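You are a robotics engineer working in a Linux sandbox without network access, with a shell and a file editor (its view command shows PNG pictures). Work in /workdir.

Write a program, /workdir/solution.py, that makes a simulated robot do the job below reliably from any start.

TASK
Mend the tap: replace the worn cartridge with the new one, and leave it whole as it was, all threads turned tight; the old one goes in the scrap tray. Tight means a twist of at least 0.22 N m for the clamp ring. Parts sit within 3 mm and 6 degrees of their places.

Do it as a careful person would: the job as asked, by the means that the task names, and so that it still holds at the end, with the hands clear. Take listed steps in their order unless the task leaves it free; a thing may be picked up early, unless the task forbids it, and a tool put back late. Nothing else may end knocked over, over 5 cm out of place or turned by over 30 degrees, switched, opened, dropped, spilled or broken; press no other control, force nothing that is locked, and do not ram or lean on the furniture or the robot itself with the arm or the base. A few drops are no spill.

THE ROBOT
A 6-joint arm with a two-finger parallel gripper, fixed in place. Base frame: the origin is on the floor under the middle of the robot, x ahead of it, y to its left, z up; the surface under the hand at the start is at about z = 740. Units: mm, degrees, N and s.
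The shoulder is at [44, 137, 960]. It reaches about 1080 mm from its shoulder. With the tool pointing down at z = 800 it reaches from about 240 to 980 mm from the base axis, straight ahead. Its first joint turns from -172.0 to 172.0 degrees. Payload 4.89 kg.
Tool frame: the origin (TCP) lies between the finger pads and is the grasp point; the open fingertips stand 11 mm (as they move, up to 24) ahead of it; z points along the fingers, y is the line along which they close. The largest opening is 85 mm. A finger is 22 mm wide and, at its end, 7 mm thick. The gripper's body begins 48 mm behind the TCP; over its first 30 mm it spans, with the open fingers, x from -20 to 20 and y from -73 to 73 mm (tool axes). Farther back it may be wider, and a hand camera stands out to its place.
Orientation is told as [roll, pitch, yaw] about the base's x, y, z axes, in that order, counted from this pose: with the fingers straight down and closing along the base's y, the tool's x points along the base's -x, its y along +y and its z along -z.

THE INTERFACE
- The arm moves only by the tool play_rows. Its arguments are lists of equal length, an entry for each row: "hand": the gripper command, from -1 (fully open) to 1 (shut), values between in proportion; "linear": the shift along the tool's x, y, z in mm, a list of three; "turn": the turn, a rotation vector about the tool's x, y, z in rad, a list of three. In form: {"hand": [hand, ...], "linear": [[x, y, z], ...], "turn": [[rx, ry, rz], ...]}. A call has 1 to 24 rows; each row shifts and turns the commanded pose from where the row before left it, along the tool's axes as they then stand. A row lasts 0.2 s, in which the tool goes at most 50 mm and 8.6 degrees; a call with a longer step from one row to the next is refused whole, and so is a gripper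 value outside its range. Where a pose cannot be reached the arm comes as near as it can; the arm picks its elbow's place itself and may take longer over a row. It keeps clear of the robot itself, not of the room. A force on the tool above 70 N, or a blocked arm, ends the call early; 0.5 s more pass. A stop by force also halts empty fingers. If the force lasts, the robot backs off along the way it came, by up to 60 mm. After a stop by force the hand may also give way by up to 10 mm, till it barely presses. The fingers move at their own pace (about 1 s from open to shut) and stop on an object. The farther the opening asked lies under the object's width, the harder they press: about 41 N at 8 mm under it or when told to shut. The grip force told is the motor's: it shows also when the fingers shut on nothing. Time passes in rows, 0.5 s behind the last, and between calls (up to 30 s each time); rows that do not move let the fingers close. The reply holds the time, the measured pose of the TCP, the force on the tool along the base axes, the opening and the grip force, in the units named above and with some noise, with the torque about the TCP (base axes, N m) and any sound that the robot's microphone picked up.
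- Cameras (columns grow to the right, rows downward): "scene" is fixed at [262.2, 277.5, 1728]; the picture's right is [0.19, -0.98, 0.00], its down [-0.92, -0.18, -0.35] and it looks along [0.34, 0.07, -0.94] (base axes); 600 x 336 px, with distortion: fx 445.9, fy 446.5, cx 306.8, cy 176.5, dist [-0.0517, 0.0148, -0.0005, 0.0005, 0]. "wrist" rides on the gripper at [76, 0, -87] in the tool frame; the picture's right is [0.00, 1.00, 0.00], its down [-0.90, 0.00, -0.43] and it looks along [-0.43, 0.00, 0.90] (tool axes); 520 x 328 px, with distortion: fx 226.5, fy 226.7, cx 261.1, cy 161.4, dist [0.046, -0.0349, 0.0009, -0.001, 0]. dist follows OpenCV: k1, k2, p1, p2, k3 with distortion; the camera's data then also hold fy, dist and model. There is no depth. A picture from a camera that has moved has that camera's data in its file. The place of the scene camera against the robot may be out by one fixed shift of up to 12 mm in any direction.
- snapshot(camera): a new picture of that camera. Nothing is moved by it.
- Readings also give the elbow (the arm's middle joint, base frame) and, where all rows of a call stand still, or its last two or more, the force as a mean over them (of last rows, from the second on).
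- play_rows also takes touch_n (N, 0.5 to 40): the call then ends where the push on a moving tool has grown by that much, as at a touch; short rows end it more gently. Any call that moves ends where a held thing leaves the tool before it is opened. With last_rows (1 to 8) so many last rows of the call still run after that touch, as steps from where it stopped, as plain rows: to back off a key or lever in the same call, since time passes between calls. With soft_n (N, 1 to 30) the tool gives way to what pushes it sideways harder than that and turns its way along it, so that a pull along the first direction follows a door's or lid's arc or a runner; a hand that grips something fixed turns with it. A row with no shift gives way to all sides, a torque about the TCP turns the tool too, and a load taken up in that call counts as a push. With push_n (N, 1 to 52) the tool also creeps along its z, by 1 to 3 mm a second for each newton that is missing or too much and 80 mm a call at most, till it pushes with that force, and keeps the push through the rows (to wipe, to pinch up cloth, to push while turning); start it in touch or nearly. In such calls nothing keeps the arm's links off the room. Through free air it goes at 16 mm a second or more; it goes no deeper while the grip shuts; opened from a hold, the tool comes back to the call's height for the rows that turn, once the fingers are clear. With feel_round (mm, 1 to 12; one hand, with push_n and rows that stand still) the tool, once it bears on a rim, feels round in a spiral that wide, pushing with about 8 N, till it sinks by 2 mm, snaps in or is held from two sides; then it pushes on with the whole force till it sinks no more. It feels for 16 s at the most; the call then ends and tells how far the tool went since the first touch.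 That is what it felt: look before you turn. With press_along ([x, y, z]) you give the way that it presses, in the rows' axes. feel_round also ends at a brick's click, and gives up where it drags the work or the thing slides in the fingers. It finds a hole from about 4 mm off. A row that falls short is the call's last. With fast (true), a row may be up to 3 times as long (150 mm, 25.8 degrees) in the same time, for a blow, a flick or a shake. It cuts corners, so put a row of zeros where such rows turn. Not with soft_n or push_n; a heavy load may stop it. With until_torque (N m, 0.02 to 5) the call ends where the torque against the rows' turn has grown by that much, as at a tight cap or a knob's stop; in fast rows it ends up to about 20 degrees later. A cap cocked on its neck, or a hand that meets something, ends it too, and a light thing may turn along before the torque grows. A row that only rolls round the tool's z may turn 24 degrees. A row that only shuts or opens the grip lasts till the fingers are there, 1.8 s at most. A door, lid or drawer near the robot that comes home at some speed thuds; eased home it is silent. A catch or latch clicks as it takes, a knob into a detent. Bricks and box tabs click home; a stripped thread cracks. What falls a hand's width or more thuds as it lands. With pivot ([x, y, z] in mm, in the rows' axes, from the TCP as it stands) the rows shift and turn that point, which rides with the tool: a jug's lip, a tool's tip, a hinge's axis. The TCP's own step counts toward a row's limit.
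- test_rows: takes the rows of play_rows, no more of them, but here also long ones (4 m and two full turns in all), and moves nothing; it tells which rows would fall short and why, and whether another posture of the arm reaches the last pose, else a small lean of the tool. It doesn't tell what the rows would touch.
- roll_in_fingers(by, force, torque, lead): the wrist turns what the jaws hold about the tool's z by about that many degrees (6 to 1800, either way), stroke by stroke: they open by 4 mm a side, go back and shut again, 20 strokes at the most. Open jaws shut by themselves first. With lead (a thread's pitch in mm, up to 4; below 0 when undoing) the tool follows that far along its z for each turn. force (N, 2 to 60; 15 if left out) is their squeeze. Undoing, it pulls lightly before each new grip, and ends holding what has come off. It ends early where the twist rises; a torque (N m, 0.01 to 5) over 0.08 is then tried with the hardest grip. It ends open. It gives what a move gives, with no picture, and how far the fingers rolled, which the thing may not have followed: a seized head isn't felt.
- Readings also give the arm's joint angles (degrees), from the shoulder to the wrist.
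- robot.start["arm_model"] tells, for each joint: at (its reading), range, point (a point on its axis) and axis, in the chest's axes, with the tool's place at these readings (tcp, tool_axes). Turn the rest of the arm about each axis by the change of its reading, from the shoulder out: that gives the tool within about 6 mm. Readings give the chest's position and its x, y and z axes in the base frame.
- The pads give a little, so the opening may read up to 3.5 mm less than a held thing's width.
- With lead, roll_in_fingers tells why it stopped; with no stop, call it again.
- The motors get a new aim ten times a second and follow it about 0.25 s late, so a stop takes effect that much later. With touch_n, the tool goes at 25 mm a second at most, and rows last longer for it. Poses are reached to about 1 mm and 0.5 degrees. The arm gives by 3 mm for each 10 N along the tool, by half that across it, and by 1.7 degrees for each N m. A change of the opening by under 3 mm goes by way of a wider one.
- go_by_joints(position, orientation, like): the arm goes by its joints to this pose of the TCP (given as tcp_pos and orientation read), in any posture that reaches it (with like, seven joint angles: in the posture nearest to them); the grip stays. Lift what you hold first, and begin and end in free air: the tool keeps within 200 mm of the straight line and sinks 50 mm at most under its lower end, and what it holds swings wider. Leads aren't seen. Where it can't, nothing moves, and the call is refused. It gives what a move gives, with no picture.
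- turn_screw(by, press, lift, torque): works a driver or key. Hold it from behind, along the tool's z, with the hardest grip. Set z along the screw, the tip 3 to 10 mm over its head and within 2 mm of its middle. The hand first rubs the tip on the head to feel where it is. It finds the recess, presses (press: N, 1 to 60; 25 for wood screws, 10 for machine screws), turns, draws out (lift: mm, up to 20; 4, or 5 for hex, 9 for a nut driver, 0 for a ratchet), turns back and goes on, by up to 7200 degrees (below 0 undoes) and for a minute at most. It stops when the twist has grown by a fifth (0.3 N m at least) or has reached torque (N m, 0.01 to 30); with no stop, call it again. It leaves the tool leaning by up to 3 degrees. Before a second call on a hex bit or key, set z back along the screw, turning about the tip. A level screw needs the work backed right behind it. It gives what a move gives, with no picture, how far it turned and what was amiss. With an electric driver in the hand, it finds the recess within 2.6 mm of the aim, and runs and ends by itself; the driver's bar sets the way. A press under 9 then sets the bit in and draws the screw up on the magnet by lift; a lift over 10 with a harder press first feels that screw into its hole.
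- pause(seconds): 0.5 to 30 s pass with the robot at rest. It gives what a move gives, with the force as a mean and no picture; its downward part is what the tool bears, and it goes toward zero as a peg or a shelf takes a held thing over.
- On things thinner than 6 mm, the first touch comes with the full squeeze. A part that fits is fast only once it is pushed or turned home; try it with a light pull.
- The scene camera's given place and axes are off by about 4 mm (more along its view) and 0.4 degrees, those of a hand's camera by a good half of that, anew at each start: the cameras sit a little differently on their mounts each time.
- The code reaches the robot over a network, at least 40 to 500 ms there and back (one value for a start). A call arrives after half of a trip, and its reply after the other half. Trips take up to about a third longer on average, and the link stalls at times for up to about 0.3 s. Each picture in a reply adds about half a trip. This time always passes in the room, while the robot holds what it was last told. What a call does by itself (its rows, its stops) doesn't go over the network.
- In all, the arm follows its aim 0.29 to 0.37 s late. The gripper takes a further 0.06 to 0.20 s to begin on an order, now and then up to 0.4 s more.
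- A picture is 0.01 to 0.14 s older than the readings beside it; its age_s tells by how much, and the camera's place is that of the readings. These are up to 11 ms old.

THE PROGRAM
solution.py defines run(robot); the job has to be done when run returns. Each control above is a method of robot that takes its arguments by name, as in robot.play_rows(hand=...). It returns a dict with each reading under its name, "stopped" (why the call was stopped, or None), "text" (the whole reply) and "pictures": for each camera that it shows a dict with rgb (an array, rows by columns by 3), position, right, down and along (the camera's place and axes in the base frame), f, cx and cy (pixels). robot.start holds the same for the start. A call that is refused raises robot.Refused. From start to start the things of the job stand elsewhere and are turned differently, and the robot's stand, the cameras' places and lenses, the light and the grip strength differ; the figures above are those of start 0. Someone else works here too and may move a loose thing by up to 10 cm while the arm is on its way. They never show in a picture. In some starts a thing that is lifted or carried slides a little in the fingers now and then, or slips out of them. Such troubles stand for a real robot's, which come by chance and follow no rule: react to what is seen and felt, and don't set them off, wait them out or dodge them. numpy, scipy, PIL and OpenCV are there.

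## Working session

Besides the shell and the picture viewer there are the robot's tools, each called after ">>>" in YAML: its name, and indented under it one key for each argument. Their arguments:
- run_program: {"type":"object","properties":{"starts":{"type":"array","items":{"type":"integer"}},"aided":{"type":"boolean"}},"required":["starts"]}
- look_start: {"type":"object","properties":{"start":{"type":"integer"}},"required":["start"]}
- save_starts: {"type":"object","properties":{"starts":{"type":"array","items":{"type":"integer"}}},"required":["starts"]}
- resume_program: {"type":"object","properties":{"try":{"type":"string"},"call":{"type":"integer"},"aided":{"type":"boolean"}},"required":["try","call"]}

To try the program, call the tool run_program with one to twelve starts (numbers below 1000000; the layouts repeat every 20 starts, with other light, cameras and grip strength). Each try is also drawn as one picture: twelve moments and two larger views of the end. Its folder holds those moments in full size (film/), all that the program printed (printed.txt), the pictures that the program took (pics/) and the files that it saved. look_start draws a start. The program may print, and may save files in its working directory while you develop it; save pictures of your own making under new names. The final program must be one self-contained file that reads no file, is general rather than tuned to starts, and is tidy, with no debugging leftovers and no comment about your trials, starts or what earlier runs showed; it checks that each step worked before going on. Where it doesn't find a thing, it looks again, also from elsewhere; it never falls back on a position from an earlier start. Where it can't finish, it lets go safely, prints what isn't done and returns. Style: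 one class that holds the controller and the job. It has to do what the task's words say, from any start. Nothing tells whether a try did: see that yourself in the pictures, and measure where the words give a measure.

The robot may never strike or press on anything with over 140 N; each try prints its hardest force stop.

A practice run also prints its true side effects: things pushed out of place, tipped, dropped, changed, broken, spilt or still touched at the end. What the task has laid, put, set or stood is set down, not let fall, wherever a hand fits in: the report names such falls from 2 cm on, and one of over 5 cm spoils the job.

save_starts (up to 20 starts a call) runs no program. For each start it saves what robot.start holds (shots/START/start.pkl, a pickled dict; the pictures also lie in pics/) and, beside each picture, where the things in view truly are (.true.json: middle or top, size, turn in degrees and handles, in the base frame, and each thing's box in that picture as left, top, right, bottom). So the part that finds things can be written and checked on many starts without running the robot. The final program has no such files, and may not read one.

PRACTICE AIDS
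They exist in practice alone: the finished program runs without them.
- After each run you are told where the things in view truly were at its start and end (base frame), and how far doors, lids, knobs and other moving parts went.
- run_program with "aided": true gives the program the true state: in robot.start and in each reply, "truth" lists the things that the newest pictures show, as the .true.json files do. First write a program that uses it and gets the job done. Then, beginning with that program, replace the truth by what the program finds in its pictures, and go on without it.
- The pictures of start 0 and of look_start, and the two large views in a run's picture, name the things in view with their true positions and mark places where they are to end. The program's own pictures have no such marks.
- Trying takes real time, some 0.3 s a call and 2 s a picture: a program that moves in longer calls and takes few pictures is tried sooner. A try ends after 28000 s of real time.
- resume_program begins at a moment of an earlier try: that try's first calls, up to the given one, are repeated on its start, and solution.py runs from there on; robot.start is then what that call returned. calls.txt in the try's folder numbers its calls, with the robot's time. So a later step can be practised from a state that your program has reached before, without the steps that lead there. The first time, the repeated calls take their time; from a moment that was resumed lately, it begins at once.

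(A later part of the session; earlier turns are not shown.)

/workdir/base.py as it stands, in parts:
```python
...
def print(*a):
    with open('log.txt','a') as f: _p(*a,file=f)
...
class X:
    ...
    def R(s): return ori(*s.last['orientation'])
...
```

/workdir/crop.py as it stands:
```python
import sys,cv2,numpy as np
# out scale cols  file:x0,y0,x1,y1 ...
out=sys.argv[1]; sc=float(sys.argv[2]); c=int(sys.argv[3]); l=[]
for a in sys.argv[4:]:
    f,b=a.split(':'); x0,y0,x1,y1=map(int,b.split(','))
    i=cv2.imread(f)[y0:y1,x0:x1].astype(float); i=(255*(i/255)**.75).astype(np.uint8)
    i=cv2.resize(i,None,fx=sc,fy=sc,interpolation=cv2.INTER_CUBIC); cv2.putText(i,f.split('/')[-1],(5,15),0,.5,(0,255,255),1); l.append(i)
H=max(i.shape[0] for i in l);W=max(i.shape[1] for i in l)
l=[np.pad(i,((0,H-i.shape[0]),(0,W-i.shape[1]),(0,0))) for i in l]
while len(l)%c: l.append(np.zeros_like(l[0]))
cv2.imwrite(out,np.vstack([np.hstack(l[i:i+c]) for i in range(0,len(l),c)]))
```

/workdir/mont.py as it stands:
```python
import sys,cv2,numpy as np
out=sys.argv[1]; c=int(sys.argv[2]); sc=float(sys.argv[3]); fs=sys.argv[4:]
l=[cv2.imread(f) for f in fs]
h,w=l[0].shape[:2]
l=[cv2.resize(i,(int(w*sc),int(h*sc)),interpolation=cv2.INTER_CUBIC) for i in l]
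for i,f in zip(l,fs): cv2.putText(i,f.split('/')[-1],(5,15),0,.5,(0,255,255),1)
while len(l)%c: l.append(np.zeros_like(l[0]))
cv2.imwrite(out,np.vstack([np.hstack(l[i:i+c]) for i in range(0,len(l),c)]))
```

```bash
cd /workdir && for s in 0 31 33 23; do echo == $s; grep -E "^grip|^undone|^until|crack" runs/015_start$s/log.txt | cut -c1-110; done; echo; for s in 0 25 33 34; do echo == $s; grep -vE "^grip yaw|^undone|^until|until_torque|err" runs/015_start$s/log.txt | sed -E "s/'size'.*'yaw'//; s/'foot.*\]\}//" | cut -c1-100 | tr '\n' ';'; echo; done
```

```text
== 0
grip 41.8 16.0
grip 56.0 15.4
grip yaw 0.1 T [-0.13, 0.15, -0.13] 40.2 False ring -90.0
undone yaw 39.8 T [-0.43, -0.33, -0.01] 40.0 False ring -50.0
until 0.1 yaw 3.8 T [0.28, -0.15, 0.08] 40.4 True ring -86.0
until 0.2 yaw -3.3 T [-0.52, 0.05, -0.17] 39.9 True ring -93.0
until 0.3 yaw -5.5 T [-0.35, -0.04, -0.1] 40.1 True ring -95.0
until 0.4 yaw -7.5 T [-0.34, 0.02, -0.09] 39.9 True ring -97.0
until 0.5 yaw -9.8 T [-0.35, 0.09, -0.42] 39.6 True ring -99.0
until 0.6 yaw -22.2 T [-0.2, -0.01, -0.65] 37.8 True ring -102.0
until 0.8 yaw -24.7 T [-0.17, 0.23, -0.28] 37.4 True ring -103.0
until 1 yaw -28.6 T [-0.47, 0.29, -0.08] 36.9 True ring -106.0
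until 1.3 yaw -71.8 T [0.02, 0.02, 0.8] 38.1 False ring -106.0
== 31
grip 42.2 19.4
grip 55.9 17.7
grip yaw 0.0 T [-0.19, 0.18, -0.07] 39.3 False ring -90.0
undone yaw 40.0 T [-0.21, 0.01, 0.05] 38.6 False ring -50.0
until 0.1 yaw 0.7 T [0.6, -0.13, 0.08] 39.2 True ring -89.0
until 0.2 yaw -2.4 T [0.09, -0.17, 0.09] 38.8 True ring -92.0
until 0.3 yaw -5.4 T [-0.53, 0.14, -0.22] 39.2 True ring -95.0
until 0.4 yaw -8.0 T [0.66, -0.21, -0.08] 39.1 True ring -97.0
until 0.5 yaw -9.8 T [0.07, 0.11, -0.39] 38.8 True ring -99.0
until 0.6 yaw -11.6 T [0.43, -0.27, 0.15] 39.0 True ring -100.0
until 0.8 yaw -24.7 T [0.37, -0.18, -0.52] 36.5 True ring -103.0
until 1 yaw -28.5 T [0.78, -0.5, -0.05] 36.8 True ring -106.0
until 1.3 yaw -71.4 T [-0.19, 0.41, 0.57] 37.8 False ring -108.0
== 33
grip 42.3 11.9
grip 55.8 10.5
grip yaw 0.0 T [0.21, -0.02, -0.04] 22.5 False ring -90.0
undone yaw 40.1 T [0.07, 0.08, -0.06] 23.2 False ring -50.0
until 0.1 yaw 3.4 T [-0.33, -0.03, -0.08] 22.4 True ring -86.0
until 0.2 yaw -2.6 T [-0.15, -0.07, -0.06] 22.5 True ring -92.0
until 0.3 yaw -6.8 T [0.13, -0.01, -0.26] 22.6 True ring -96.0
until 0.4 yaw -20.0 T [0.03, -0.01, -0.4] 20.8 True ring -98.0
until 0.5 yaw -20.9 T [0.09, -0.04, -0.35] 20.6 True ring -99.0
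until 0.6 yaw -47.0 T [0.22, -0.33, -0.23] 21.5 True ring -100.0
until 0.8 yaw -90.4 T [0.11, -0.29, 0.46] 21.2 False ring -101.0
== 23
grip 42.1 9.6
grip 56.1 7.9
grip yaw 0.0 T [-0.13, -0.01, -0.05] 13.6 False ring -90.0
undone yaw 40.2 T [-0.08, -0.03, -0.03] 14.0 False ring -50.0
until 0.1 yaw 1.5 T [-0.13, 0.01, -0.11] 13.8 True ring -89.0
until 0.2 yaw -2.7 T [0.03, 0.02, -0.21] 13.3 True ring -92.0
until 0.3 yaw -17.5 T [0.04, 0.01, -0.06] 11.8 True ring -95.0
until 0.4 yaw -61.7 T [-0.11, 0.16, 0.21] 11.9 False ring -96.0

== 0
grip 41.8 16.0;play  12.3 [579.9, 449.8, 914.6] [0.0, 0.0, 0.0] F [-0.4, 0.3, -1.8] T [0.04, -0.03, 0.0] w 41.8 15.; carry 12.3 41.8 15.3; carry 14.7 41.8 16.1; carry 17.0 41.8 16.1;{'name': 'tap lever', 'centre': [457.0, 560.0, 765.0], : -90.0, 'tilt': 0,  [490.7 560.  774.9];play {'touch_n': 4} 19.1 [490.3, 559.0, 762.7] [0.0, 0.0, 0.0] F [1.3, 0.2, -0.3] T [0.0, 0.02, 0.03;grip 56.0 15.4;play  30.8 [580.1, 449.7, 914.9] [0.1, 0.0, 0.0] F [0.1, -1.0, 0.0] T [0.01, 0.01, -0.04] w 56.0 15.; carry 30.8 56.0 15.4; carry 33.4 56.0 14.9; carry 35.7 56.0 15.3;{'name': 'dome cover', 'centre': [580.0, 600.0, 769.0], : -90.0, 'tilt': 0,  [580.4 599.8 779.6];play {'touch_n': 4} 37.7 [580.3, 600.0, 767.4] [0.1, 0.0, 0.0] F [-0.2, -0.3, 0.5] T [0.0, 0.02, 0.0;
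== 25
grip 42.0 15.2;play  12.8 [198.0, 692.5, 914.9] [0.0, 0.0, 45.0] F [-0.9, 0.2, -0.6] T [0.01, 0.0, 0.02] w 42.0 15.; carry 12.8 42.0 15.5; carry 15.4 42.0 14.6; carry 17.9 42.0 15.6;{'name': 'tap lever', 'centre': [33.0, 684.0, 765.0], : -45.0, 'tilt': 0,  [ 56.3 707.6 775. ];play {'touch_n': 4} 20.5 [56.2, 708.1, 762.9] [0.0, 0.0, 45.0] F [-0.4, 0.2, 0.4] T [0.02, 0.0, 0.01;grip 55.8 14.8;play  33.5 [198.3, 692.6, 914.8] [-0.2, 0.0, 45.0] F [-0.7, -0.1, -0.3] T [-0.01, -0.03, -0.01] w 55; carry 33.5 55.8 14.6; carry 36.2 55.8 14.4; carry 38.8 55.8 14.9;{'name': 'dome cover', 'centre': [92.0, 800.0, 768.0], : -45.0, 'tilt': 0,  [ 92.3 799.7 778.7];play {'touch_n': 4} 41.5 [91.4, 799.6, 767.0] [0.1, -0.2, 45.0] F [-0.2, -0.1, -0.4] T [0.01, 0.01, ;
== 33
grip 42.3 11.9;play  11.6 [580.3, 399.9, 914.4] [0.1, 0.0, 0.0] F [0.0, -0.9, -2.2] T [-0.04, 0.0, 0.03] w 42.3 11.; carry 11.6 42.3 11.4; carry 13.9 42.3 11.4; carry 16.2 42.3 11.8;{'name': 'tap lever', 'centre': [457.0, 510.0, 765.0], : -90.0, 'tilt': 0,  [490.7 509.9 775.1];play {'touch_n': 4} 18.2 [490.0, 510.0, 762.9] [0.0, 0.0, 0.0] F [0.2, 0.0, 0.1] T [0.01, -0.02, 0.0;grip 55.8 10.5;play  29.2 [580.2, 399.9, 913.8] [0.0, 0.0, 0.0] F [-0.2, -0.1, -0.3] T [0.01, 0.02, 0.01] w 55.8 10; carry 29.2 55.8 10.7; carry 31.6 55.5 10.5; carry 33.9 55.5 9.6;{'name': 'dome cover', 'centre': [580.0, 549.0, 767.0], : -86.0, 'tilt': 0,  [579.9 549.4 779.2];play {'touch_n': 4} 35.8 [580.3, 549.7, 768.0] [0.0, 0.0, 0.0] F [-0.6, 0.2, -1.1] T [0.01, 0.05, 0.;
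== 34
grip 42.0 14.0;play  12.4 [629.5, 450.2, 914.1] [0.1, 0.0, 0.0] F [-0.5, -0.3, -0.9] T [-0.03, -0.03, 0.01] w 42.0 ; carry 12.4 42.0 13.1; carry 14.7 42.0 13.8; carry 17.6 40.6 9.5;{'name': 'tap lever', 'centre': [519.0, 581.0, 752.0], : -124.0, 'tilt': 5,  [542.2 561.7 785.3];play {'touch_n': 4} 19.0 [542.5, 561.0, 786.5] [0.6, -0.3, 0.0] F [0.2, -1.2, 5.4] T [0.08, -0.03, 0;grip 56.3 13.0;play  31.0 [629.5, 450.5, 917.8] [-0.1, 0.2, 0.0] F [-0.2, 0.5, -0.9] T [-0.03, -0.01, 0.02] w 56.3 ; carry 31.0 56.3 13.3; carry 33.3 56.3 13.3; carry 35.7 56.3 13.1;{'name': 'dome cover', 'centre': [630.0, 601.0, 766.0], : -90.0, 'tilt': 0,  [629.3 600.5 779.5];play {'touch_n': 4} 37.6 [629.3, 600.6, 770.1] [-0.1, 0.1, 0.0] F [-0.3, 0.3, 0.7] T [-0.02, -0.01, ;
```

```bash
cd /workdir && python3 crop.py v/a.png 3.4 2 runs/013_start24/x_v1.png:100,30,380,250 runs/013_start24/x_v3.png:130,0,410,250 runs/013_start24/x_n1.png:240,40,520,260 runs/013_start24/x_t0.png:0,20,280,290
```

```text
(no output)
```

View /workdir/v/a.png

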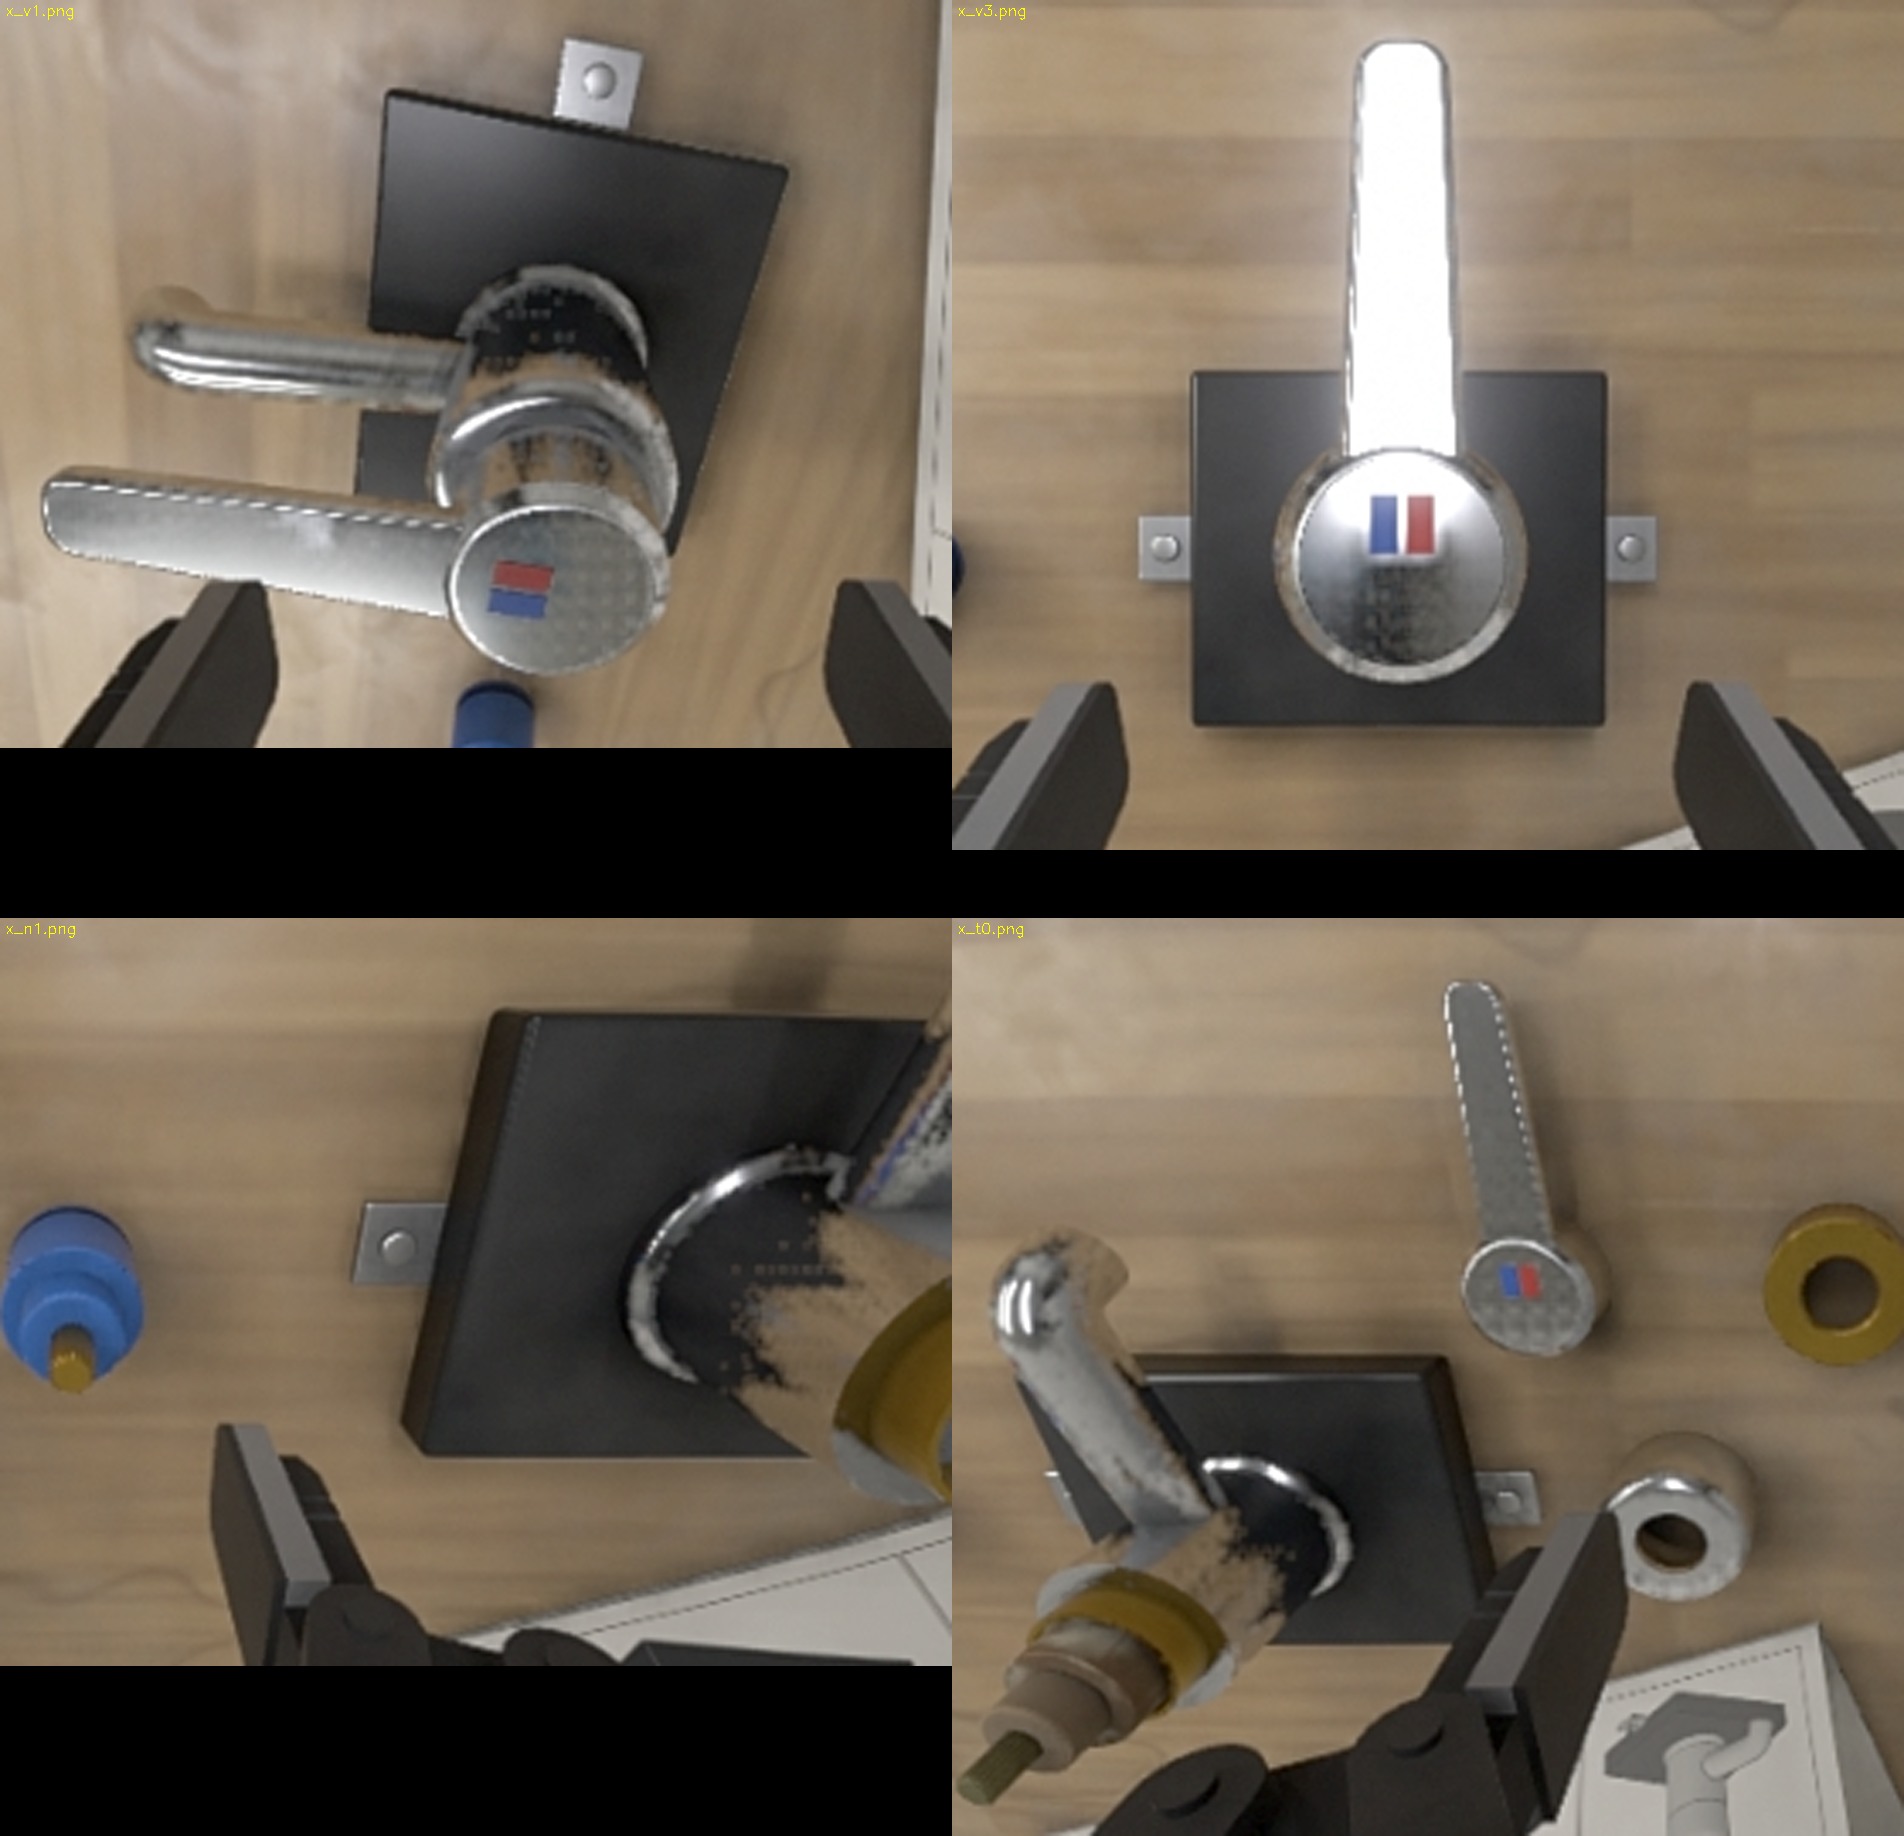

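```bash
cd /workdir && cat > geo1.py <<'EOF'
import numpy as np, cv2, pickle, glob, sys
from scipy.spatial.transform import Rotation as Rot
from scipy.optimize import least_squares
from scipy.ndimage import map_coordinates, label
def load(f):
    d=pickle.load(open(f,'rb')); p=d['pic']; p['truth']=d['truth']; p['tp']=d['p']; p['tR']=d['R']; p['im']=p['rgb'].astype(np.float32); return p
def cam(p,cal):
    A=np.array([p['right'],p['down'],p['along']]); u,_,v=np.linalg.svd(A); A=u@v
    return p['position']+cal[:3]@A, Rot.from_rotvec(np.radians(cal[3:6])).as_matrix()@A
def proj(p,X,cal):
    c,A=cam(p,cal); q=(X-c)@A.T; x=q[...,0]/q[...,2]; y=q[...,1]/q[...,2]; k1,k2,p1,p2,k3=p['dist']; r=x*x+y*y; g=1+r*(k1+r*(k2+r*k3))
    return np.stack([p['f']*(x*g+2*p1*x*y+p2*(r+2*x*x))+p['cx'],p['fy']*(y*g+p1*(r+2*y*y)+2*p2*x*y)+p['cy']],-1)
def samp(im,uv): return np.stack([map_coordinates(im[...,k],[uv[...,1],uv[...,0]],order=1,mode='nearest') for k in range(3)],-1)
def Rz(a): a=np.radians(a); return np.array([[np.cos(a),-np.sin(a),0],[np.sin(a),np.cos(a),0],[0,0,1]])
U=[];N=[]
for n in ([1,0],[-1,0],[0,1],[0,-1]):
    for t in np.linspace(-.9,.9,25): U.append([n[0]+t*abs(n[1]),n[1]+t*abs(n[0])]); N.append(n+[0])
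U=np.array(U);N=np.array(N,float)
def plate(tap,g): return np.c_[U*g[:2],np.full(len(U),g[2])]@Rz(tap[2]).T+[tap[0],tap[1],740]
def mark(tap,g): return np.array([[g[3],g[4],g[5]],[g[3],-g[4],g[5]]])@Rz(tap[2]).T+[tap[0],tap[1],740]
def measure(p,tap,g,cal,W):
    X=plate(tap,g); Nw=N@Rz(tap[2]).T; c,A=cam(p,cal); uv=proj(p,X,cal)
    t=proj(p,X+np.cross([0,0,1],Nw),cal)-uv; n=np.c_[t[:,1],-t[:,0]]; n/=np.linalg.norm(n,axis=1)[:,None]; n*=np.sign(((proj(p,X+Nw,cal)-uv)*n).sum(1))[:,None]
    s=np.arange(-W-3,W+3.01,.25); P=samp(p['im'],uv[:,None]+s[None,:,None]*n[:,None]); v=(P[...,0]-P[...,2])*1+P[...,0]*.5
    d=np.zeros_like(v); d[:,3:-3]=v[:,6:]-v[:,:-6]; d[:,:12]=0; d[:,-12:]=0
    k=d.argmax(1); i=np.arange(len(k)); inn=P[i,k-10]; out=P[i,np.minimum(k+10,len(s)-1)]
    ok=(((c-X)*Nw).sum(1)<0)&(out[:,0]>1.25*out[:,2])&(inn[:,0]<1.2*inn[:,2]+3)&(inn[:,0]<.65*out[:,0])&(uv>5).all(1)&(uv<[514,322]).all(1)
    w=np.maximum(d-.5*d.max(1,keepdims=True),0)*(abs(np.arange(len(s))-k[:,None])<8); e=(w*s).sum(1)/(w.sum(1)+1e-9)
    m=proj(p,mark(tap,g),cal); M=[]
    im=p['im']; Y,Xg=np.mgrid[:im.shape[0],:im.shape[1]]
    for j,ch in ((0,im[...,0]-np.maximum(im[...,1],im[...,2])-.5*abs(im[...,1]-im[...,2])),(1,im[...,2]-im[...,0])):
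        w=ch*(np.hypot(Xg-m[j,0],Y-m[j,1])<18); w=np.clip(w/w.max()-.3,0,.4); M.append([(w*Xg).sum()/w.sum(),(w*Y).sum()/w.sum()])
    return ok,n,uv+e[:,None]*n,np.array(M)
def resid(V,Ms,tap,g,cal):
    r=[]
    for p,(ok,n,e,M) in zip(V,Ms):
        r.append(((proj(p,plate(tap,g),cal)-e)*n).sum(1)[ok]); r.append(2*(proj(p,mark(tap,g),cal)-M).ravel())
    return np.concatenate(r)
if __name__=='__main__':
    G=[]
    for d in sorted(glob.glob('runs/01[23]_start*')):
        V=[load(f'{d}/x_v{i}.pkl') for i in range(5)]
        t=[t for t in V[0]['truth'] if 'dome' in t['name']][0]; tap=np.array([*t['centre'][:2],t['yaw']+90])
        x=np.r_[np.zeros(6),60,70,15,-6,3.5,147,0,0,0]
        for W in (8,4,2):
            Ms=[measure(p,tap+x[12:],x[6:12],x[:6],W) for p in V]
            o=least_squares(lambda x:np.r_[resid(V,Ms,tap+x[12:],x[6:12],x[:6]),x[:3]/20,x[3:6]/3],x,loss='soft_l1',f_scale=.3); x=o.x
        G.append(x); print(d[5:],x.round(1).tolist(),len(o.fun),np.median(abs(o.fun)).round(2))
    print(np.mean(G,0).round(2),np.std(G,0).round(2))
EOF
python3 geo1.py
```

```text
012_start13 [-0.9, -0.9, -3.1, 0.3, -0.2, 0.2, 62.0, 72.3, 15.1, -6.0, 3.2, 149.4, -2.2, -0.0, 0.3] 286 0.08
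012_start14 [-0.7, 1.7, -3.6, 0.2, -0.3, 0.2, 61.6, 71.9, 15.9, -6.1, 3.2, 149.6, 1.4, -0.5, 0.2] 283 0.1
012_start15 [1.3, 1.3, -40.8, 0.2, -0.1, 0.1, 73.2, 85.4, 1.0, -7.2, 3.7, 160.2, -0.8, 1.3, -0.0] 280 0.09
012_start16 [1.5, -1.5, -2.3, 0.4, -0.1, -0.0, 60.7, 70.8, 16.6, -6.0, 3.1, 147.5, 1.0, -0.2, 0.0] 284 0.1
012_start17 [-0.4, -1.0, -3.9, 0.4, -0.0, -0.1, 59.6, 69.4, 18.3, -5.9, 3.1, 147.2, 1.2, -0.2, 0.0] 208 0.1
012_start18 [-1.9, 1.0, 5.2, 0.2, -0.2, 0.2, 58.0, 67.7, 20.4, -5.6, 3.0, 146.0, -1.4, -1.2, 0.3] 286 0.1
012_start19 [0.8, 0.4, 2.5, 0.2, -0.3, 0.1, 58.7, 68.5, 19.4, -5.8, 3.0, 146.5, 0.2, 1.7, 0.2] 282 0.1
012_start20 [-0.0, -3.5, 21.2, 0.0, -0.2, -0.2, 54.9, 64.1, 23.4, -5.5, 2.8, 142.5, -1.1, 1.5, -0.1] 291 0.09
012_start21 [-3.0, -0.5, -11.0, 0.2, 0.1, 0.1, 62.9, 73.3, 13.9, -6.1, 3.2, 150.5, -1.1, -0.8, -0.0] 281 0.11
012_start22 [-2.9, -1.4, 13.7, 0.2, 0.0, 0.1, 54.3, 63.3, 24.5, -5.6, 2.8, 142.3, -1.6, 0.3, -0.0] 285 0.09
012_start27 [-0.7, -1.8, -4.5, 0.2, -0.3, -0.1, 60.1, 70.0, 17.0, -5.9, 3.1, 147.1, 0.5, 0.8, -0.1] 287 0.09
012_start40 [0.1, 2.4, -1.3, -0.1, 0.1, 0.2, 60.8, 71.0, 16.6, -5.8, 3.1, 148.4, 1.0, -0.8, 0.0] 284 0.11
013_start22 [-3.0, -1.2, 8.7, 0.1, 0.0, 0.1, 55.9, 65.1, 22.6, -5.7, 2.9, 143.9, -1.6, 0.2, -0.1] 284 0.1
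013_start23 [0.7, -1.8, 0.2, 0.1, -0.2, -0.2, 58.6, 68.4, 18.8, -5.8, 3.0, 145.8, 0.4, -1.5, -0.1] 286 0.09
013_start24 [-1.0, -2.2, 2.6, 0.4, -0.3, -0.0, 59.5, 69.4, 18.4, -6.0, 3.1, 147.1, 1.0, 0.8, 0.0] 283 0.11
013_start25 [1.6, 0.9, 1.4, 0.2, -0.1, 0.1, 57.7, 67.2, 20.8, -5.6, 2.9, 145.6, 1.0, -0.5, 0.1] 283 0.11
013_start26 [-0.5, -0.1, -7.5, 0.4, -0.3, -0.2, 62.3, 72.5, 14.4, -6.3, 3.1, 149.8, 1.0, -0.1, 0.1] 276 0.07
013_start27 [-0.6, -1.9, -8.0, 0.2, -0.3, -0.2, 61.1, 71.2, 16.0, -6.0, 3.2, 148.2, 0.5, 0.8, -0.2] 285 0.09
013_start28 [0.5, -2.0, -2.1, 0.3, 0.1, -0.1, 60.2, 70.2, 17.5, -6.0, 3.1, 147.8, 0.1, -0.4, -0.3] 288 0.11
013_start29 [0.4, 0.2, -11.4, 0.3, -0.3, -0.1, 63.1, 73.5, 13.9, -6.1, 3.2, 150.5, -1.4, 0.7, 0.2] 273 0.08
013_start31 [1.2, 1.1, 4.8, 0.4, -0.2, -0.0, 57.6, 67.2, 20.6, -5.7, 2.9, 145.5, 0.9, -0.7, -0.3] 275 0.09
013_start33 [2.6, 0.9, -22.2, 0.1, 0.2, 0.0, 67.1, 78.3, 8.8, -6.7, 3.4, 154.5, -1.4, 0.8, 0.1] 275 0.08
013_start34 [-0.0, -0.5, -5.8, 0.4, -0.1, 0.0, 60.9, 71.0, 16.7, -6.1, 3.1, 148.2, -0.2, -1.4, -0.0] 256 0.13
013_start35 [-0.5, 0.8, -8.6, 0.3, -0.1, -0.2, 62.3, 72.6, 14.8, -6.5, 3.3, 149.7, 1.6, 1.2, -0.1] 281 0.09
[-2.2000e-01 -3.9000e-01 -3.1600e+00  2.3000e-01 -1.4000e-01  1.0000e-02
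  6.0540e+01  7.0590e+01  1.6890e+01 -6.0100e+00  3.1000e+00  1.4807e+02
 -5.0000e-02  7.0000e-02  1.0000e-02] [ 1.43  1.45 11.63  0.13  0.15  0.14  3.83  4.45  4.74  0.38  0.19  3.65
  1.13  0.89  0.16]
```

```bash
cd /workdir && cat > t.py <<'EOF'
from geo1 import *
np.set_printoptions(suppress=True,linewidth=200)
for d in ['runs/012_start13','runs/013_start22','runs/013_start35']:
    for i in range(5):
        p=load(f'{d}/x_v{i}.pkl'); A=np.array([p['right'],p['down'],p['along']])
        print(d[5:],i,'tool',(p['tR'].T@(p['position']-p['tp'])).round(1),'base',(p['position']-p['tp']-p['tR']@[76,0,-87]).round(1),(A@p['tR']).round(3).ravel())
EOF
python3 t.py
```

```text
012_start13 0 tool [ 77.6  -0.5 -87.7] base [-1.6 -0.5  0.7] [ 0.002  1.     0.    -0.903  0.002 -0.43  -0.43   0.001  0.903]
012_start13 1 tool [ 75.6  -1.9 -87.5] base [-1.8 -0.7  0.5] [ 0.002  1.     0.001 -0.903  0.003 -0.43  -0.43  -0.     0.903]
012_start13 2 tool [ 76.1   1.4 -87.3] base [-1.4  0.1  0.3] [ 0.001  1.    -0.001 -0.903  0.001 -0.43  -0.43   0.001  0.903]
012_start13 3 tool [ 77.2  -0.3 -86.4] base [-1.3 -0.3 -0. ] [ 0.002  1.     0.001 -0.903  0.002 -0.429 -0.429 -0.     0.903]
012_start13 4 tool [ 77.   -0.5 -87.8] base [-1.2 -0.5  0.4] [ 0.001  1.    -0.    -0.903  0.001 -0.429 -0.429  0.001  0.903]
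013_start22 0 tool [ 77.5   0.2 -87.1] base [-1.5  0.2  0.1] [-0.     1.     0.001 -0.902 -0.    -0.431 -0.431 -0.001  0.902]
013_start22 1 tool [ 76.1  -1.8 -87.4] base [-1.8 -0.2  0.4] [ 0.001  1.    -0.002 -0.902 -0.    -0.431 -0.431  0.002  0.902]
013_start22 2 tool [ 75.4   1.6 -87.4] base [-1.5  0.9  0.4] [-0.001  1.     0.001 -0.903 -0.    -0.43  -0.43  -0.002  0.903]
013_start22 3 tool [ 77.2   0.1 -86.6] base [-1.3  0.1  0.1] [ 0.     1.     0.    -0.902  0.001 -0.431 -0.431 -0.     0.902]
013_start22 4 tool [ 76.9   0.  -87.8] base [-1.1  0.   0.4] [-0.     1.     0.001 -0.903  0.    -0.43  -0.43  -0.001  0.903]
013_start35 0 tool [ 74.4   1.1 -87.6] base [1.6 1.1 0.6] [ 0.     1.    -0.001 -0.902  0.    -0.432 -0.432  0.001  0.902]
013_start35 1 tool [ 76.4   1.7 -87.2] base [1.6 0.7 0.2] [-0.     1.    -0.001 -0.902 -0.001 -0.431 -0.431  0.001  0.902]
013_start35 2 tool [ 74.4  -1.4 -87.1] base [1.6 1.3 0.1] [-0.001  1.     0.001 -0.903  0.    -0.43  -0.43  -0.002  0.903]
013_start35 3 tool [ 74.7   0.8 -88.1] base [1.6 0.8 0.4] [ 0.     1.    -0.001 -0.902  0.    -0.431 -0.431  0.001  0.902]
013_start35 4 tool [ 74.    1.1 -87.1] base [1.9 1.1 0.7] [-0.001  1.     0.    -0.902 -0.001 -0.431 -0.431 -0.001  0.902]
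```

```bash
cd /workdir && python3 - <<'EOF'
import re
s=open('geo1.py').read()
s=s.replace("p['im']=p['rgb'].astype(np.float32); return p","p['im']=p['rgb'].astype(np.float32)\n    if p['f']<300: p['position']=p['tp']+p['tR']@[76,0,-87]; p['right'],p['down'],p['along']=(p['tR']@np.array([[0,1,0],[-.9026,0,-.4305],[-.4305,0,.9026]]).T).T\n    return p")
s=s.replace("x[:3]/20,x[3:6]/3]","x[:3]/20,x[3:6]/3,(x[6]+x[7]-130)*3]").replace("print(d[5:],x.round(1).tolist(),len(o.fun),np.median(abs(o.fun)).round(2))","CAL[d]=x[:6]").replace("G=[]","G=[];CAL={}; np.set_printoptions(suppress=True,linewidth=200)")
s+="    pickle.dump(CAL,open('cal.pkl','wb')); print(np.array(G)[[9,12,10,17]].round(2))\n"
open('geo1.py','w').write(s)
EOF
python3 geo1.py; python3 - <<'EOF'
import pickle,numpy as np
from scipy.spatial.transform import Rotation as Rot
for s in range(0,20,3):
    d=pickle.load(open(f'/workdir/shots/{s}/start.pkl','rb')); p=d['pictures']['wrist']; R=Rot.from_euler('xyz',d['orientation'],degrees=True).as_matrix()@np.diag([-1,1,-1.])
    print(s,d['tcp_pos'],d['orientation'],(R.T@(p['position']-d['tcp_pos'])).round(1),(R.T@p['along']).round(3),p['f'],p['rgb'].shape,d['pictures']['scene']['rgb'].shape,d['pictures']['scene']['model'])
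EOF
```

```text
[ -0.46  -0.14  -1.46   0.21  -0.18   0.1   60.02  69.98  17.27  -5.96   3.08 147.24  -0.17  -0.     0.11] [1.48 1.34 2.82 0.12 0.19 0.16 0.03 0.03 0.34 0.1  0.02 0.34 0.16 0.17 0.12]
[[ -3.46  -0.96  -4.41   0.09  -0.02   0.19  60.02  69.98  17.06  -5.91   3.05 147.28  -0.28   0.11   0.05]
 [ -3.65  -0.47  -4.72  -0.02  -0.07   0.33  60.03  69.97  17.42  -5.75   3.09 147.62  -0.4    0.11   0.17]
 [ -1.24  -1.28  -4.79   0.15  -0.46   0.13  60.02  69.99  17.38  -5.91   3.1  146.98  -0.17  -0.08   0.23]
 [ -1.07  -1.44  -4.9    0.2   -0.42   0.06  60.03  69.97  17.41  -5.93   3.13 146.87  -0.14   0.     0.16]]
0 [482.0, 184.4, 1130.9] [0.0, 0.0, 0.0] [ 76.4   1.2 -87.3] [-0.43   0.001  0.903] 226.5 (328, 520, 3) (336, 600, 3) radial
3 [504.4, 181.9, 1105.4] [0.0, 0.0, 0.0] [ 75.6   1.7 -87.3] [-0.43   0.     0.903] 226.5 (328, 520, 3) (336, 600, 3) radial
6 [560.2, -16.4, 1168.4] [0.0, 0.0, 0.0] [ 76.2  -1.7 -87.3] [-0.431 -0.     0.902] 226.5 (328, 520, 3) (336, 600, 3) radial
9 [211.0, 470.6, 1103.5] [0.0, 0.0, 0.0] [ 76.8   0.7 -87.4] [-0.431  0.     0.903] 226.5 (328, 520, 3) (336, 600, 3) radial
12 [189.1, -422.4, 1100.1] [-0.1, 0.0, 0.0] [ 76.2  -0.9 -87.1] [-0.431  0.001  0.902] 226.5 (328, 520, 3) (336, 600, 3) radial
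15 [347.8, 448.9, 1145.2] [0.0, 0.0, 0.0] [ 76.2   1.2 -87.3] [-0.43  -0.     0.903] 226.5 (328, 520, 3) (336, 600, 3) radial
18 [632.3, -40.1, 1078.0] [0.0, 0.0, 0.0] [ 76.5  -1.4 -87.5] [-0.43  -0.     0.903] 226.5 (328, 520, 3) (336, 600, 3) radial
```

```bash
cd /workdir && cat > geo2.py <<'EOF'
from geo1 import *
g=np.array([60,70,17.3,-6,3.08,147.2]); CAL={}; E=[]
np.set_printoptions(suppress=True,linewidth=200)
for d in sorted(glob.glob('runs/01[23]_start*')):
    V=[load(f'{d}/x_v{i}.pkl') for i in range(5)]
    t=[t for t in V[0]['truth'] if 'dome' in t['name']][0]; tap=np.array([*t['centre'][:2],t['yaw']+90])
    x=np.zeros(9)
    for W in (8,4,2):
        Ms=[measure(p,tap+x[6:],g,x[:6],W) for p in V]
        o=least_squares(lambda x:np.r_[resid(V,Ms,tap+x[6:],g,x[:6]),x[:3]/20,x[3:6]/3],x,loss='soft_l1',f_scale=.3); x=o.x
    CAL[d]=x[:6]; E.append(x)
print(np.mean(E,0).round(2),np.std(E,0).round(2)); pickle.dump(CAL,open('cal.pkl','wb'))
EOF
python3 geo2.py; cat > ov.py <<'EOF'
from geo1 import *
CAL=pickle.load(open('cal.pkl','rb'))
def ov(f,name,circ,sc=6,half=70,org=None,lines=[]):
    p=load(f); cal=CAL[f.rsplit('/',1)[0]]
    t=[t for t in p['truth'] if name in t['name']][0]; o=np.array([*t['centre'][:2],t['foot_top_z'][0]])
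    if 'lever' in name: b=np.radians(t['yaw']+90); o[:2]+=33.5*np.array([np.cos(b),np.sin(b)])
    if org is not None: o=np.array(org,float)
    c=proj(p,o+[-30*('lever' in name),0,t['size'][2]/2],cal).round().astype(int); x0,y0=c-half
    im=np.pad(p['rgb'],((200,200),(200,200),(0,0)))[y0+200:y0+200+2*half,x0+200:x0+200+2*half,::-1]; im=(255*(im/255)**.7).astype(np.uint8)
    im=cv2.resize(im,(620,620),interpolation=cv2.INTER_CUBIC); sc=620/(2*half)
    a=np.linspace(0,2*np.pi,40,endpoint=False)
    P=[np.c_[r*np.cos(a),r*np.sin(a),0*a+z] for r,z in circ]+[np.linspace(u,v,12) for u,v in lines]
    for k,X in enumerate(P):
        for u in (proj(p,o+X,cal)-[x0,y0]+.5)*sc: cv2.circle(im,tuple(u.astype(int).tolist()),2,[(0,255,0),(0,0,255),(255,0,255),(255,255,0),(0,255,255),(255,0,0)][k%6],-1)
    return im
def sheet(l,c=3):
    while len(l)%c: l.append(l[0]*0)
    cv2.imwrite('v/a.png',np.vstack([np.hstack(l[i:i+c]) for i in range(0,len(l),c)]))
if __name__=='__main__':
    d='runs/013_start24/x_'
    R=[(24.5,0),(24.5,24),(13,24)]; D=[(28,0),(28,28),(23,33),(13.5,33)]; C=[(17.5,0),(17.5,36),(12,36),(12,51),(4.5,51),(4.5,66)]; L=[(21,0),(21,24),(19,26)]
    H=[((-20,s*10,22),(-88,s*8,22)) for s in (1,-1)]
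    sheet([ov(d+'r3.pkl','ring',R),ov(d+'d3.pkl','dome',D),ov(d+'n3.pkl','new',C,half=60),ov(d+'w0.pkl','ring',R,half=45),ov(d+'d1.pkl','dome',D,half=45),ov(d+'w0.pkl','new',C,half=45),ov(d+'v1.pkl','lever',L,half=115,lines=H),ov(d+'r1.pkl','lever',L,half=80,lines=H),ov(d+'v4.pkl','lever',L,half=90,lines=H)])
EOF
python3 ov.py
```

```text
[-0.46 -0.18 -1.49  0.23 -0.18  0.1  -0.15  0.    0.11] [1.48 1.33 2.81 0.1  0.18 0.16 0.13 0.17 0.12]
```

View /workdir/v/a.png

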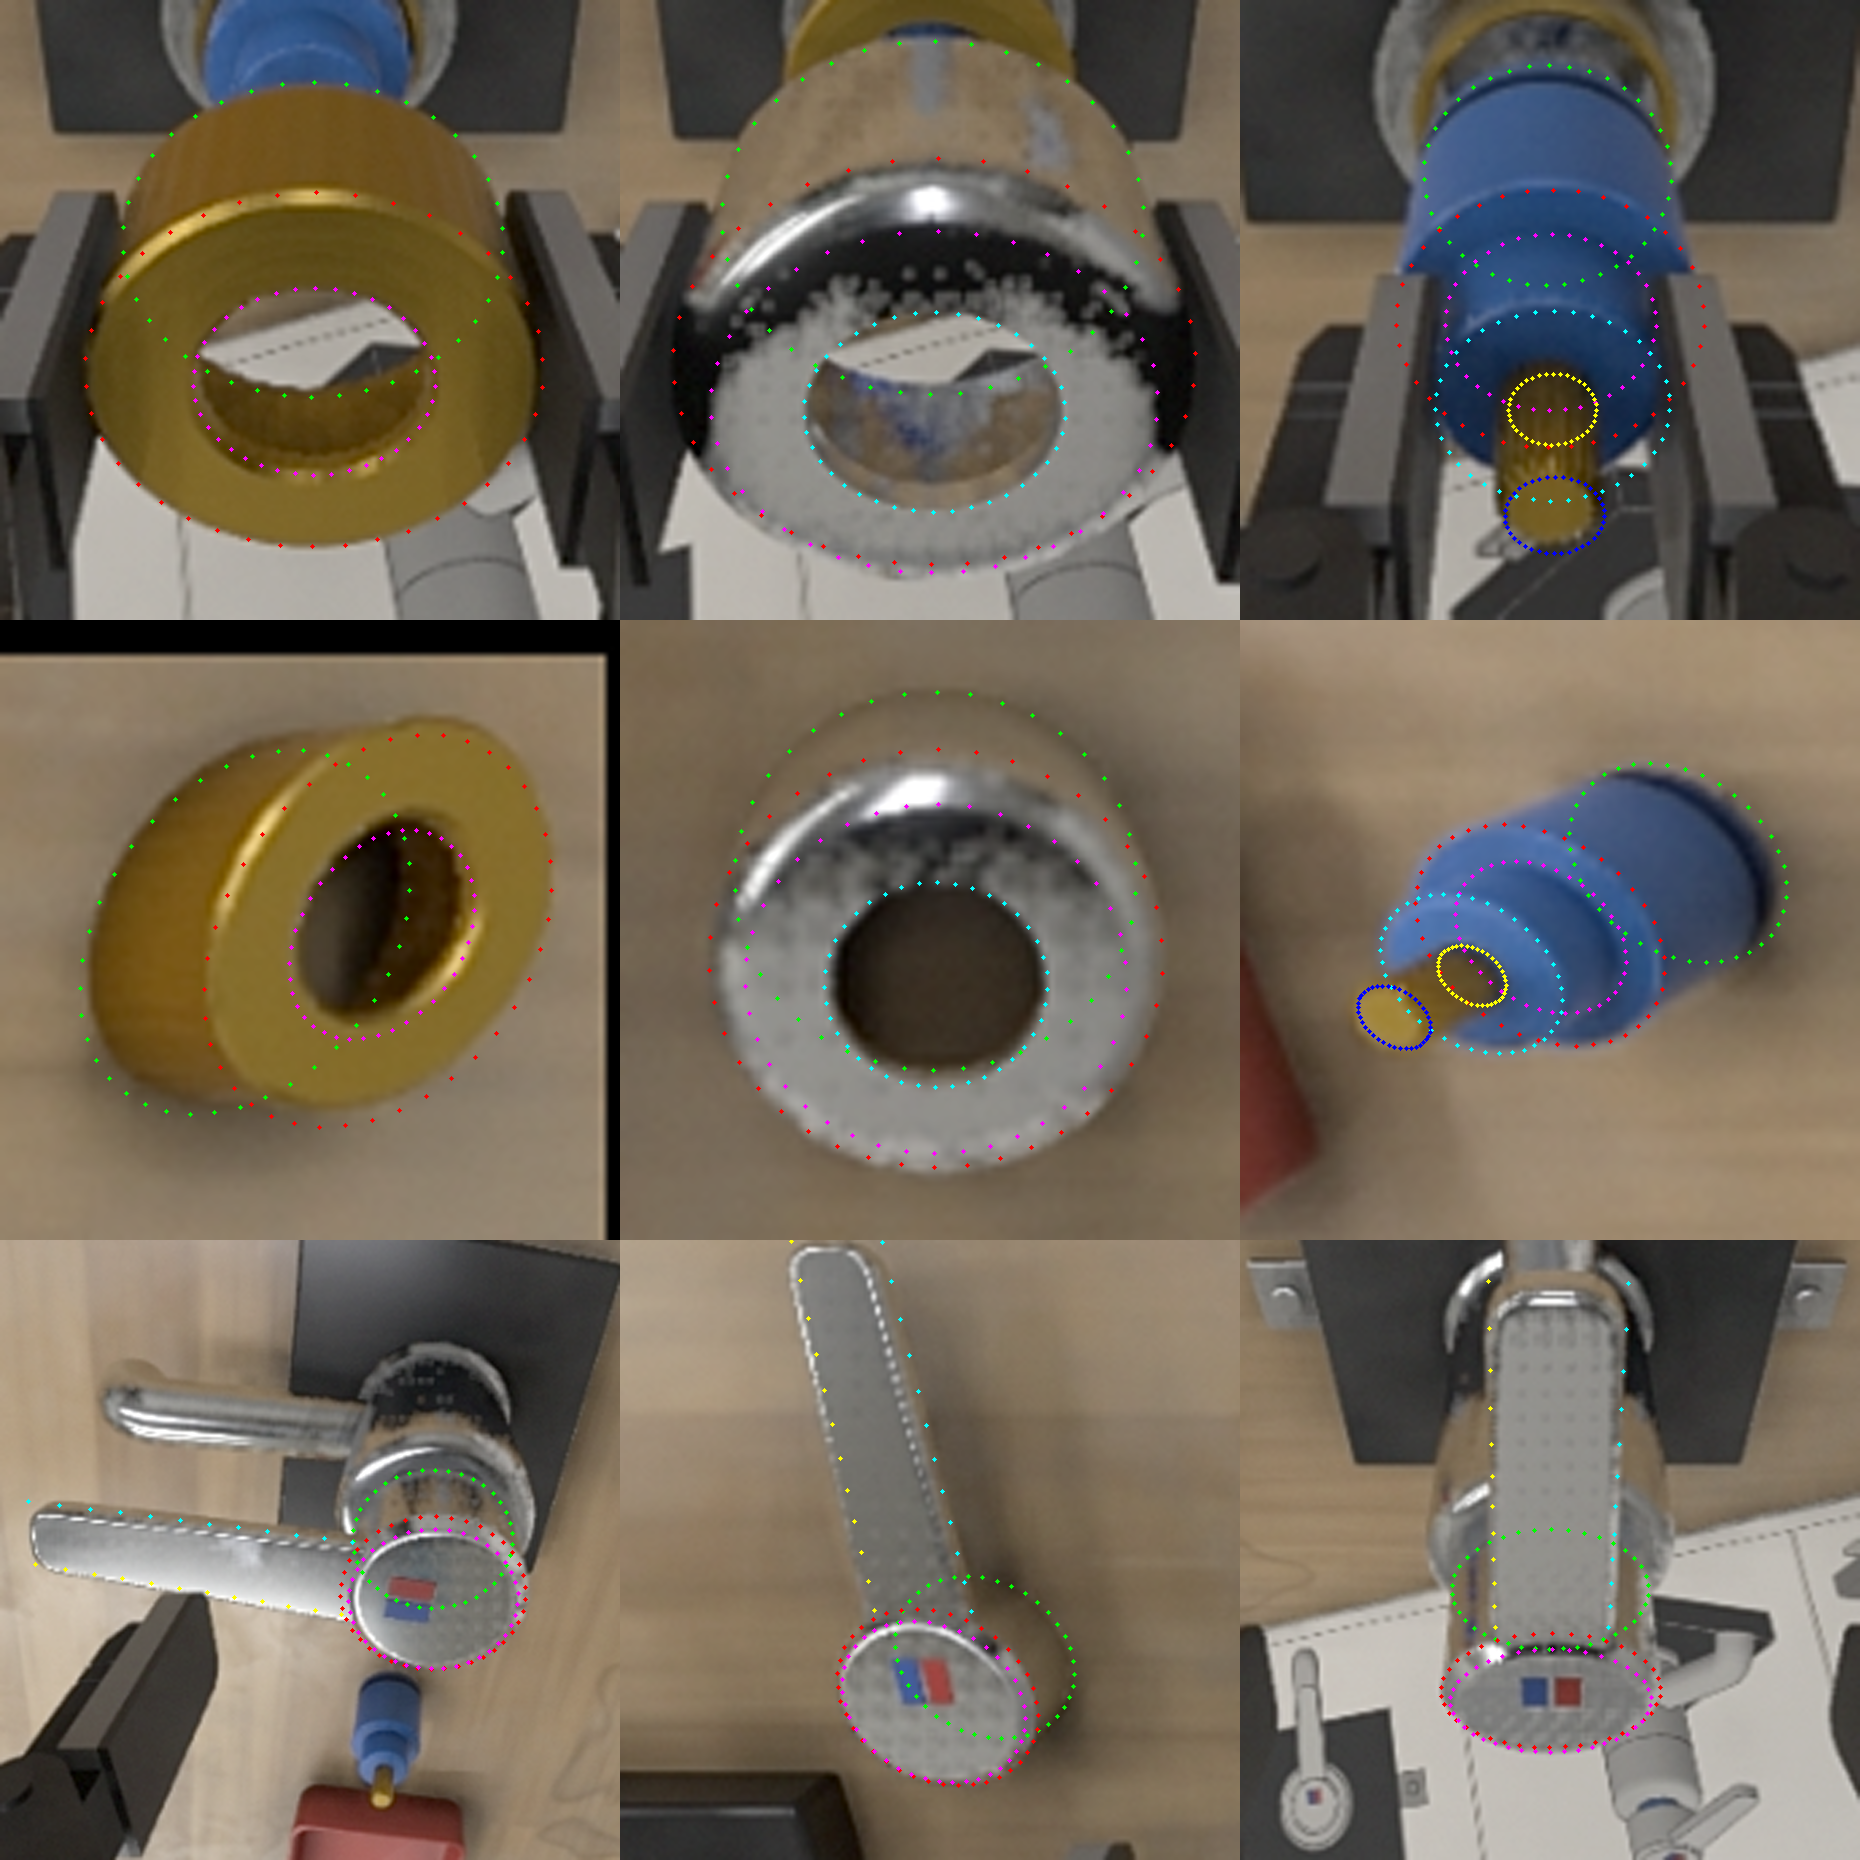

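```bash
cd /workdir && python3 mont.py v/a.png 4 0.9 $(for s in 13 14 15 16 17 18 19 20 21 22 27 40; do ls runs/012_start$s/x_h0.png; done) $(for s in 23 25 26 28 29 31 33 35; do ls runs/013_start$s/x_h0.png; done)
```

```text
(no output)
```

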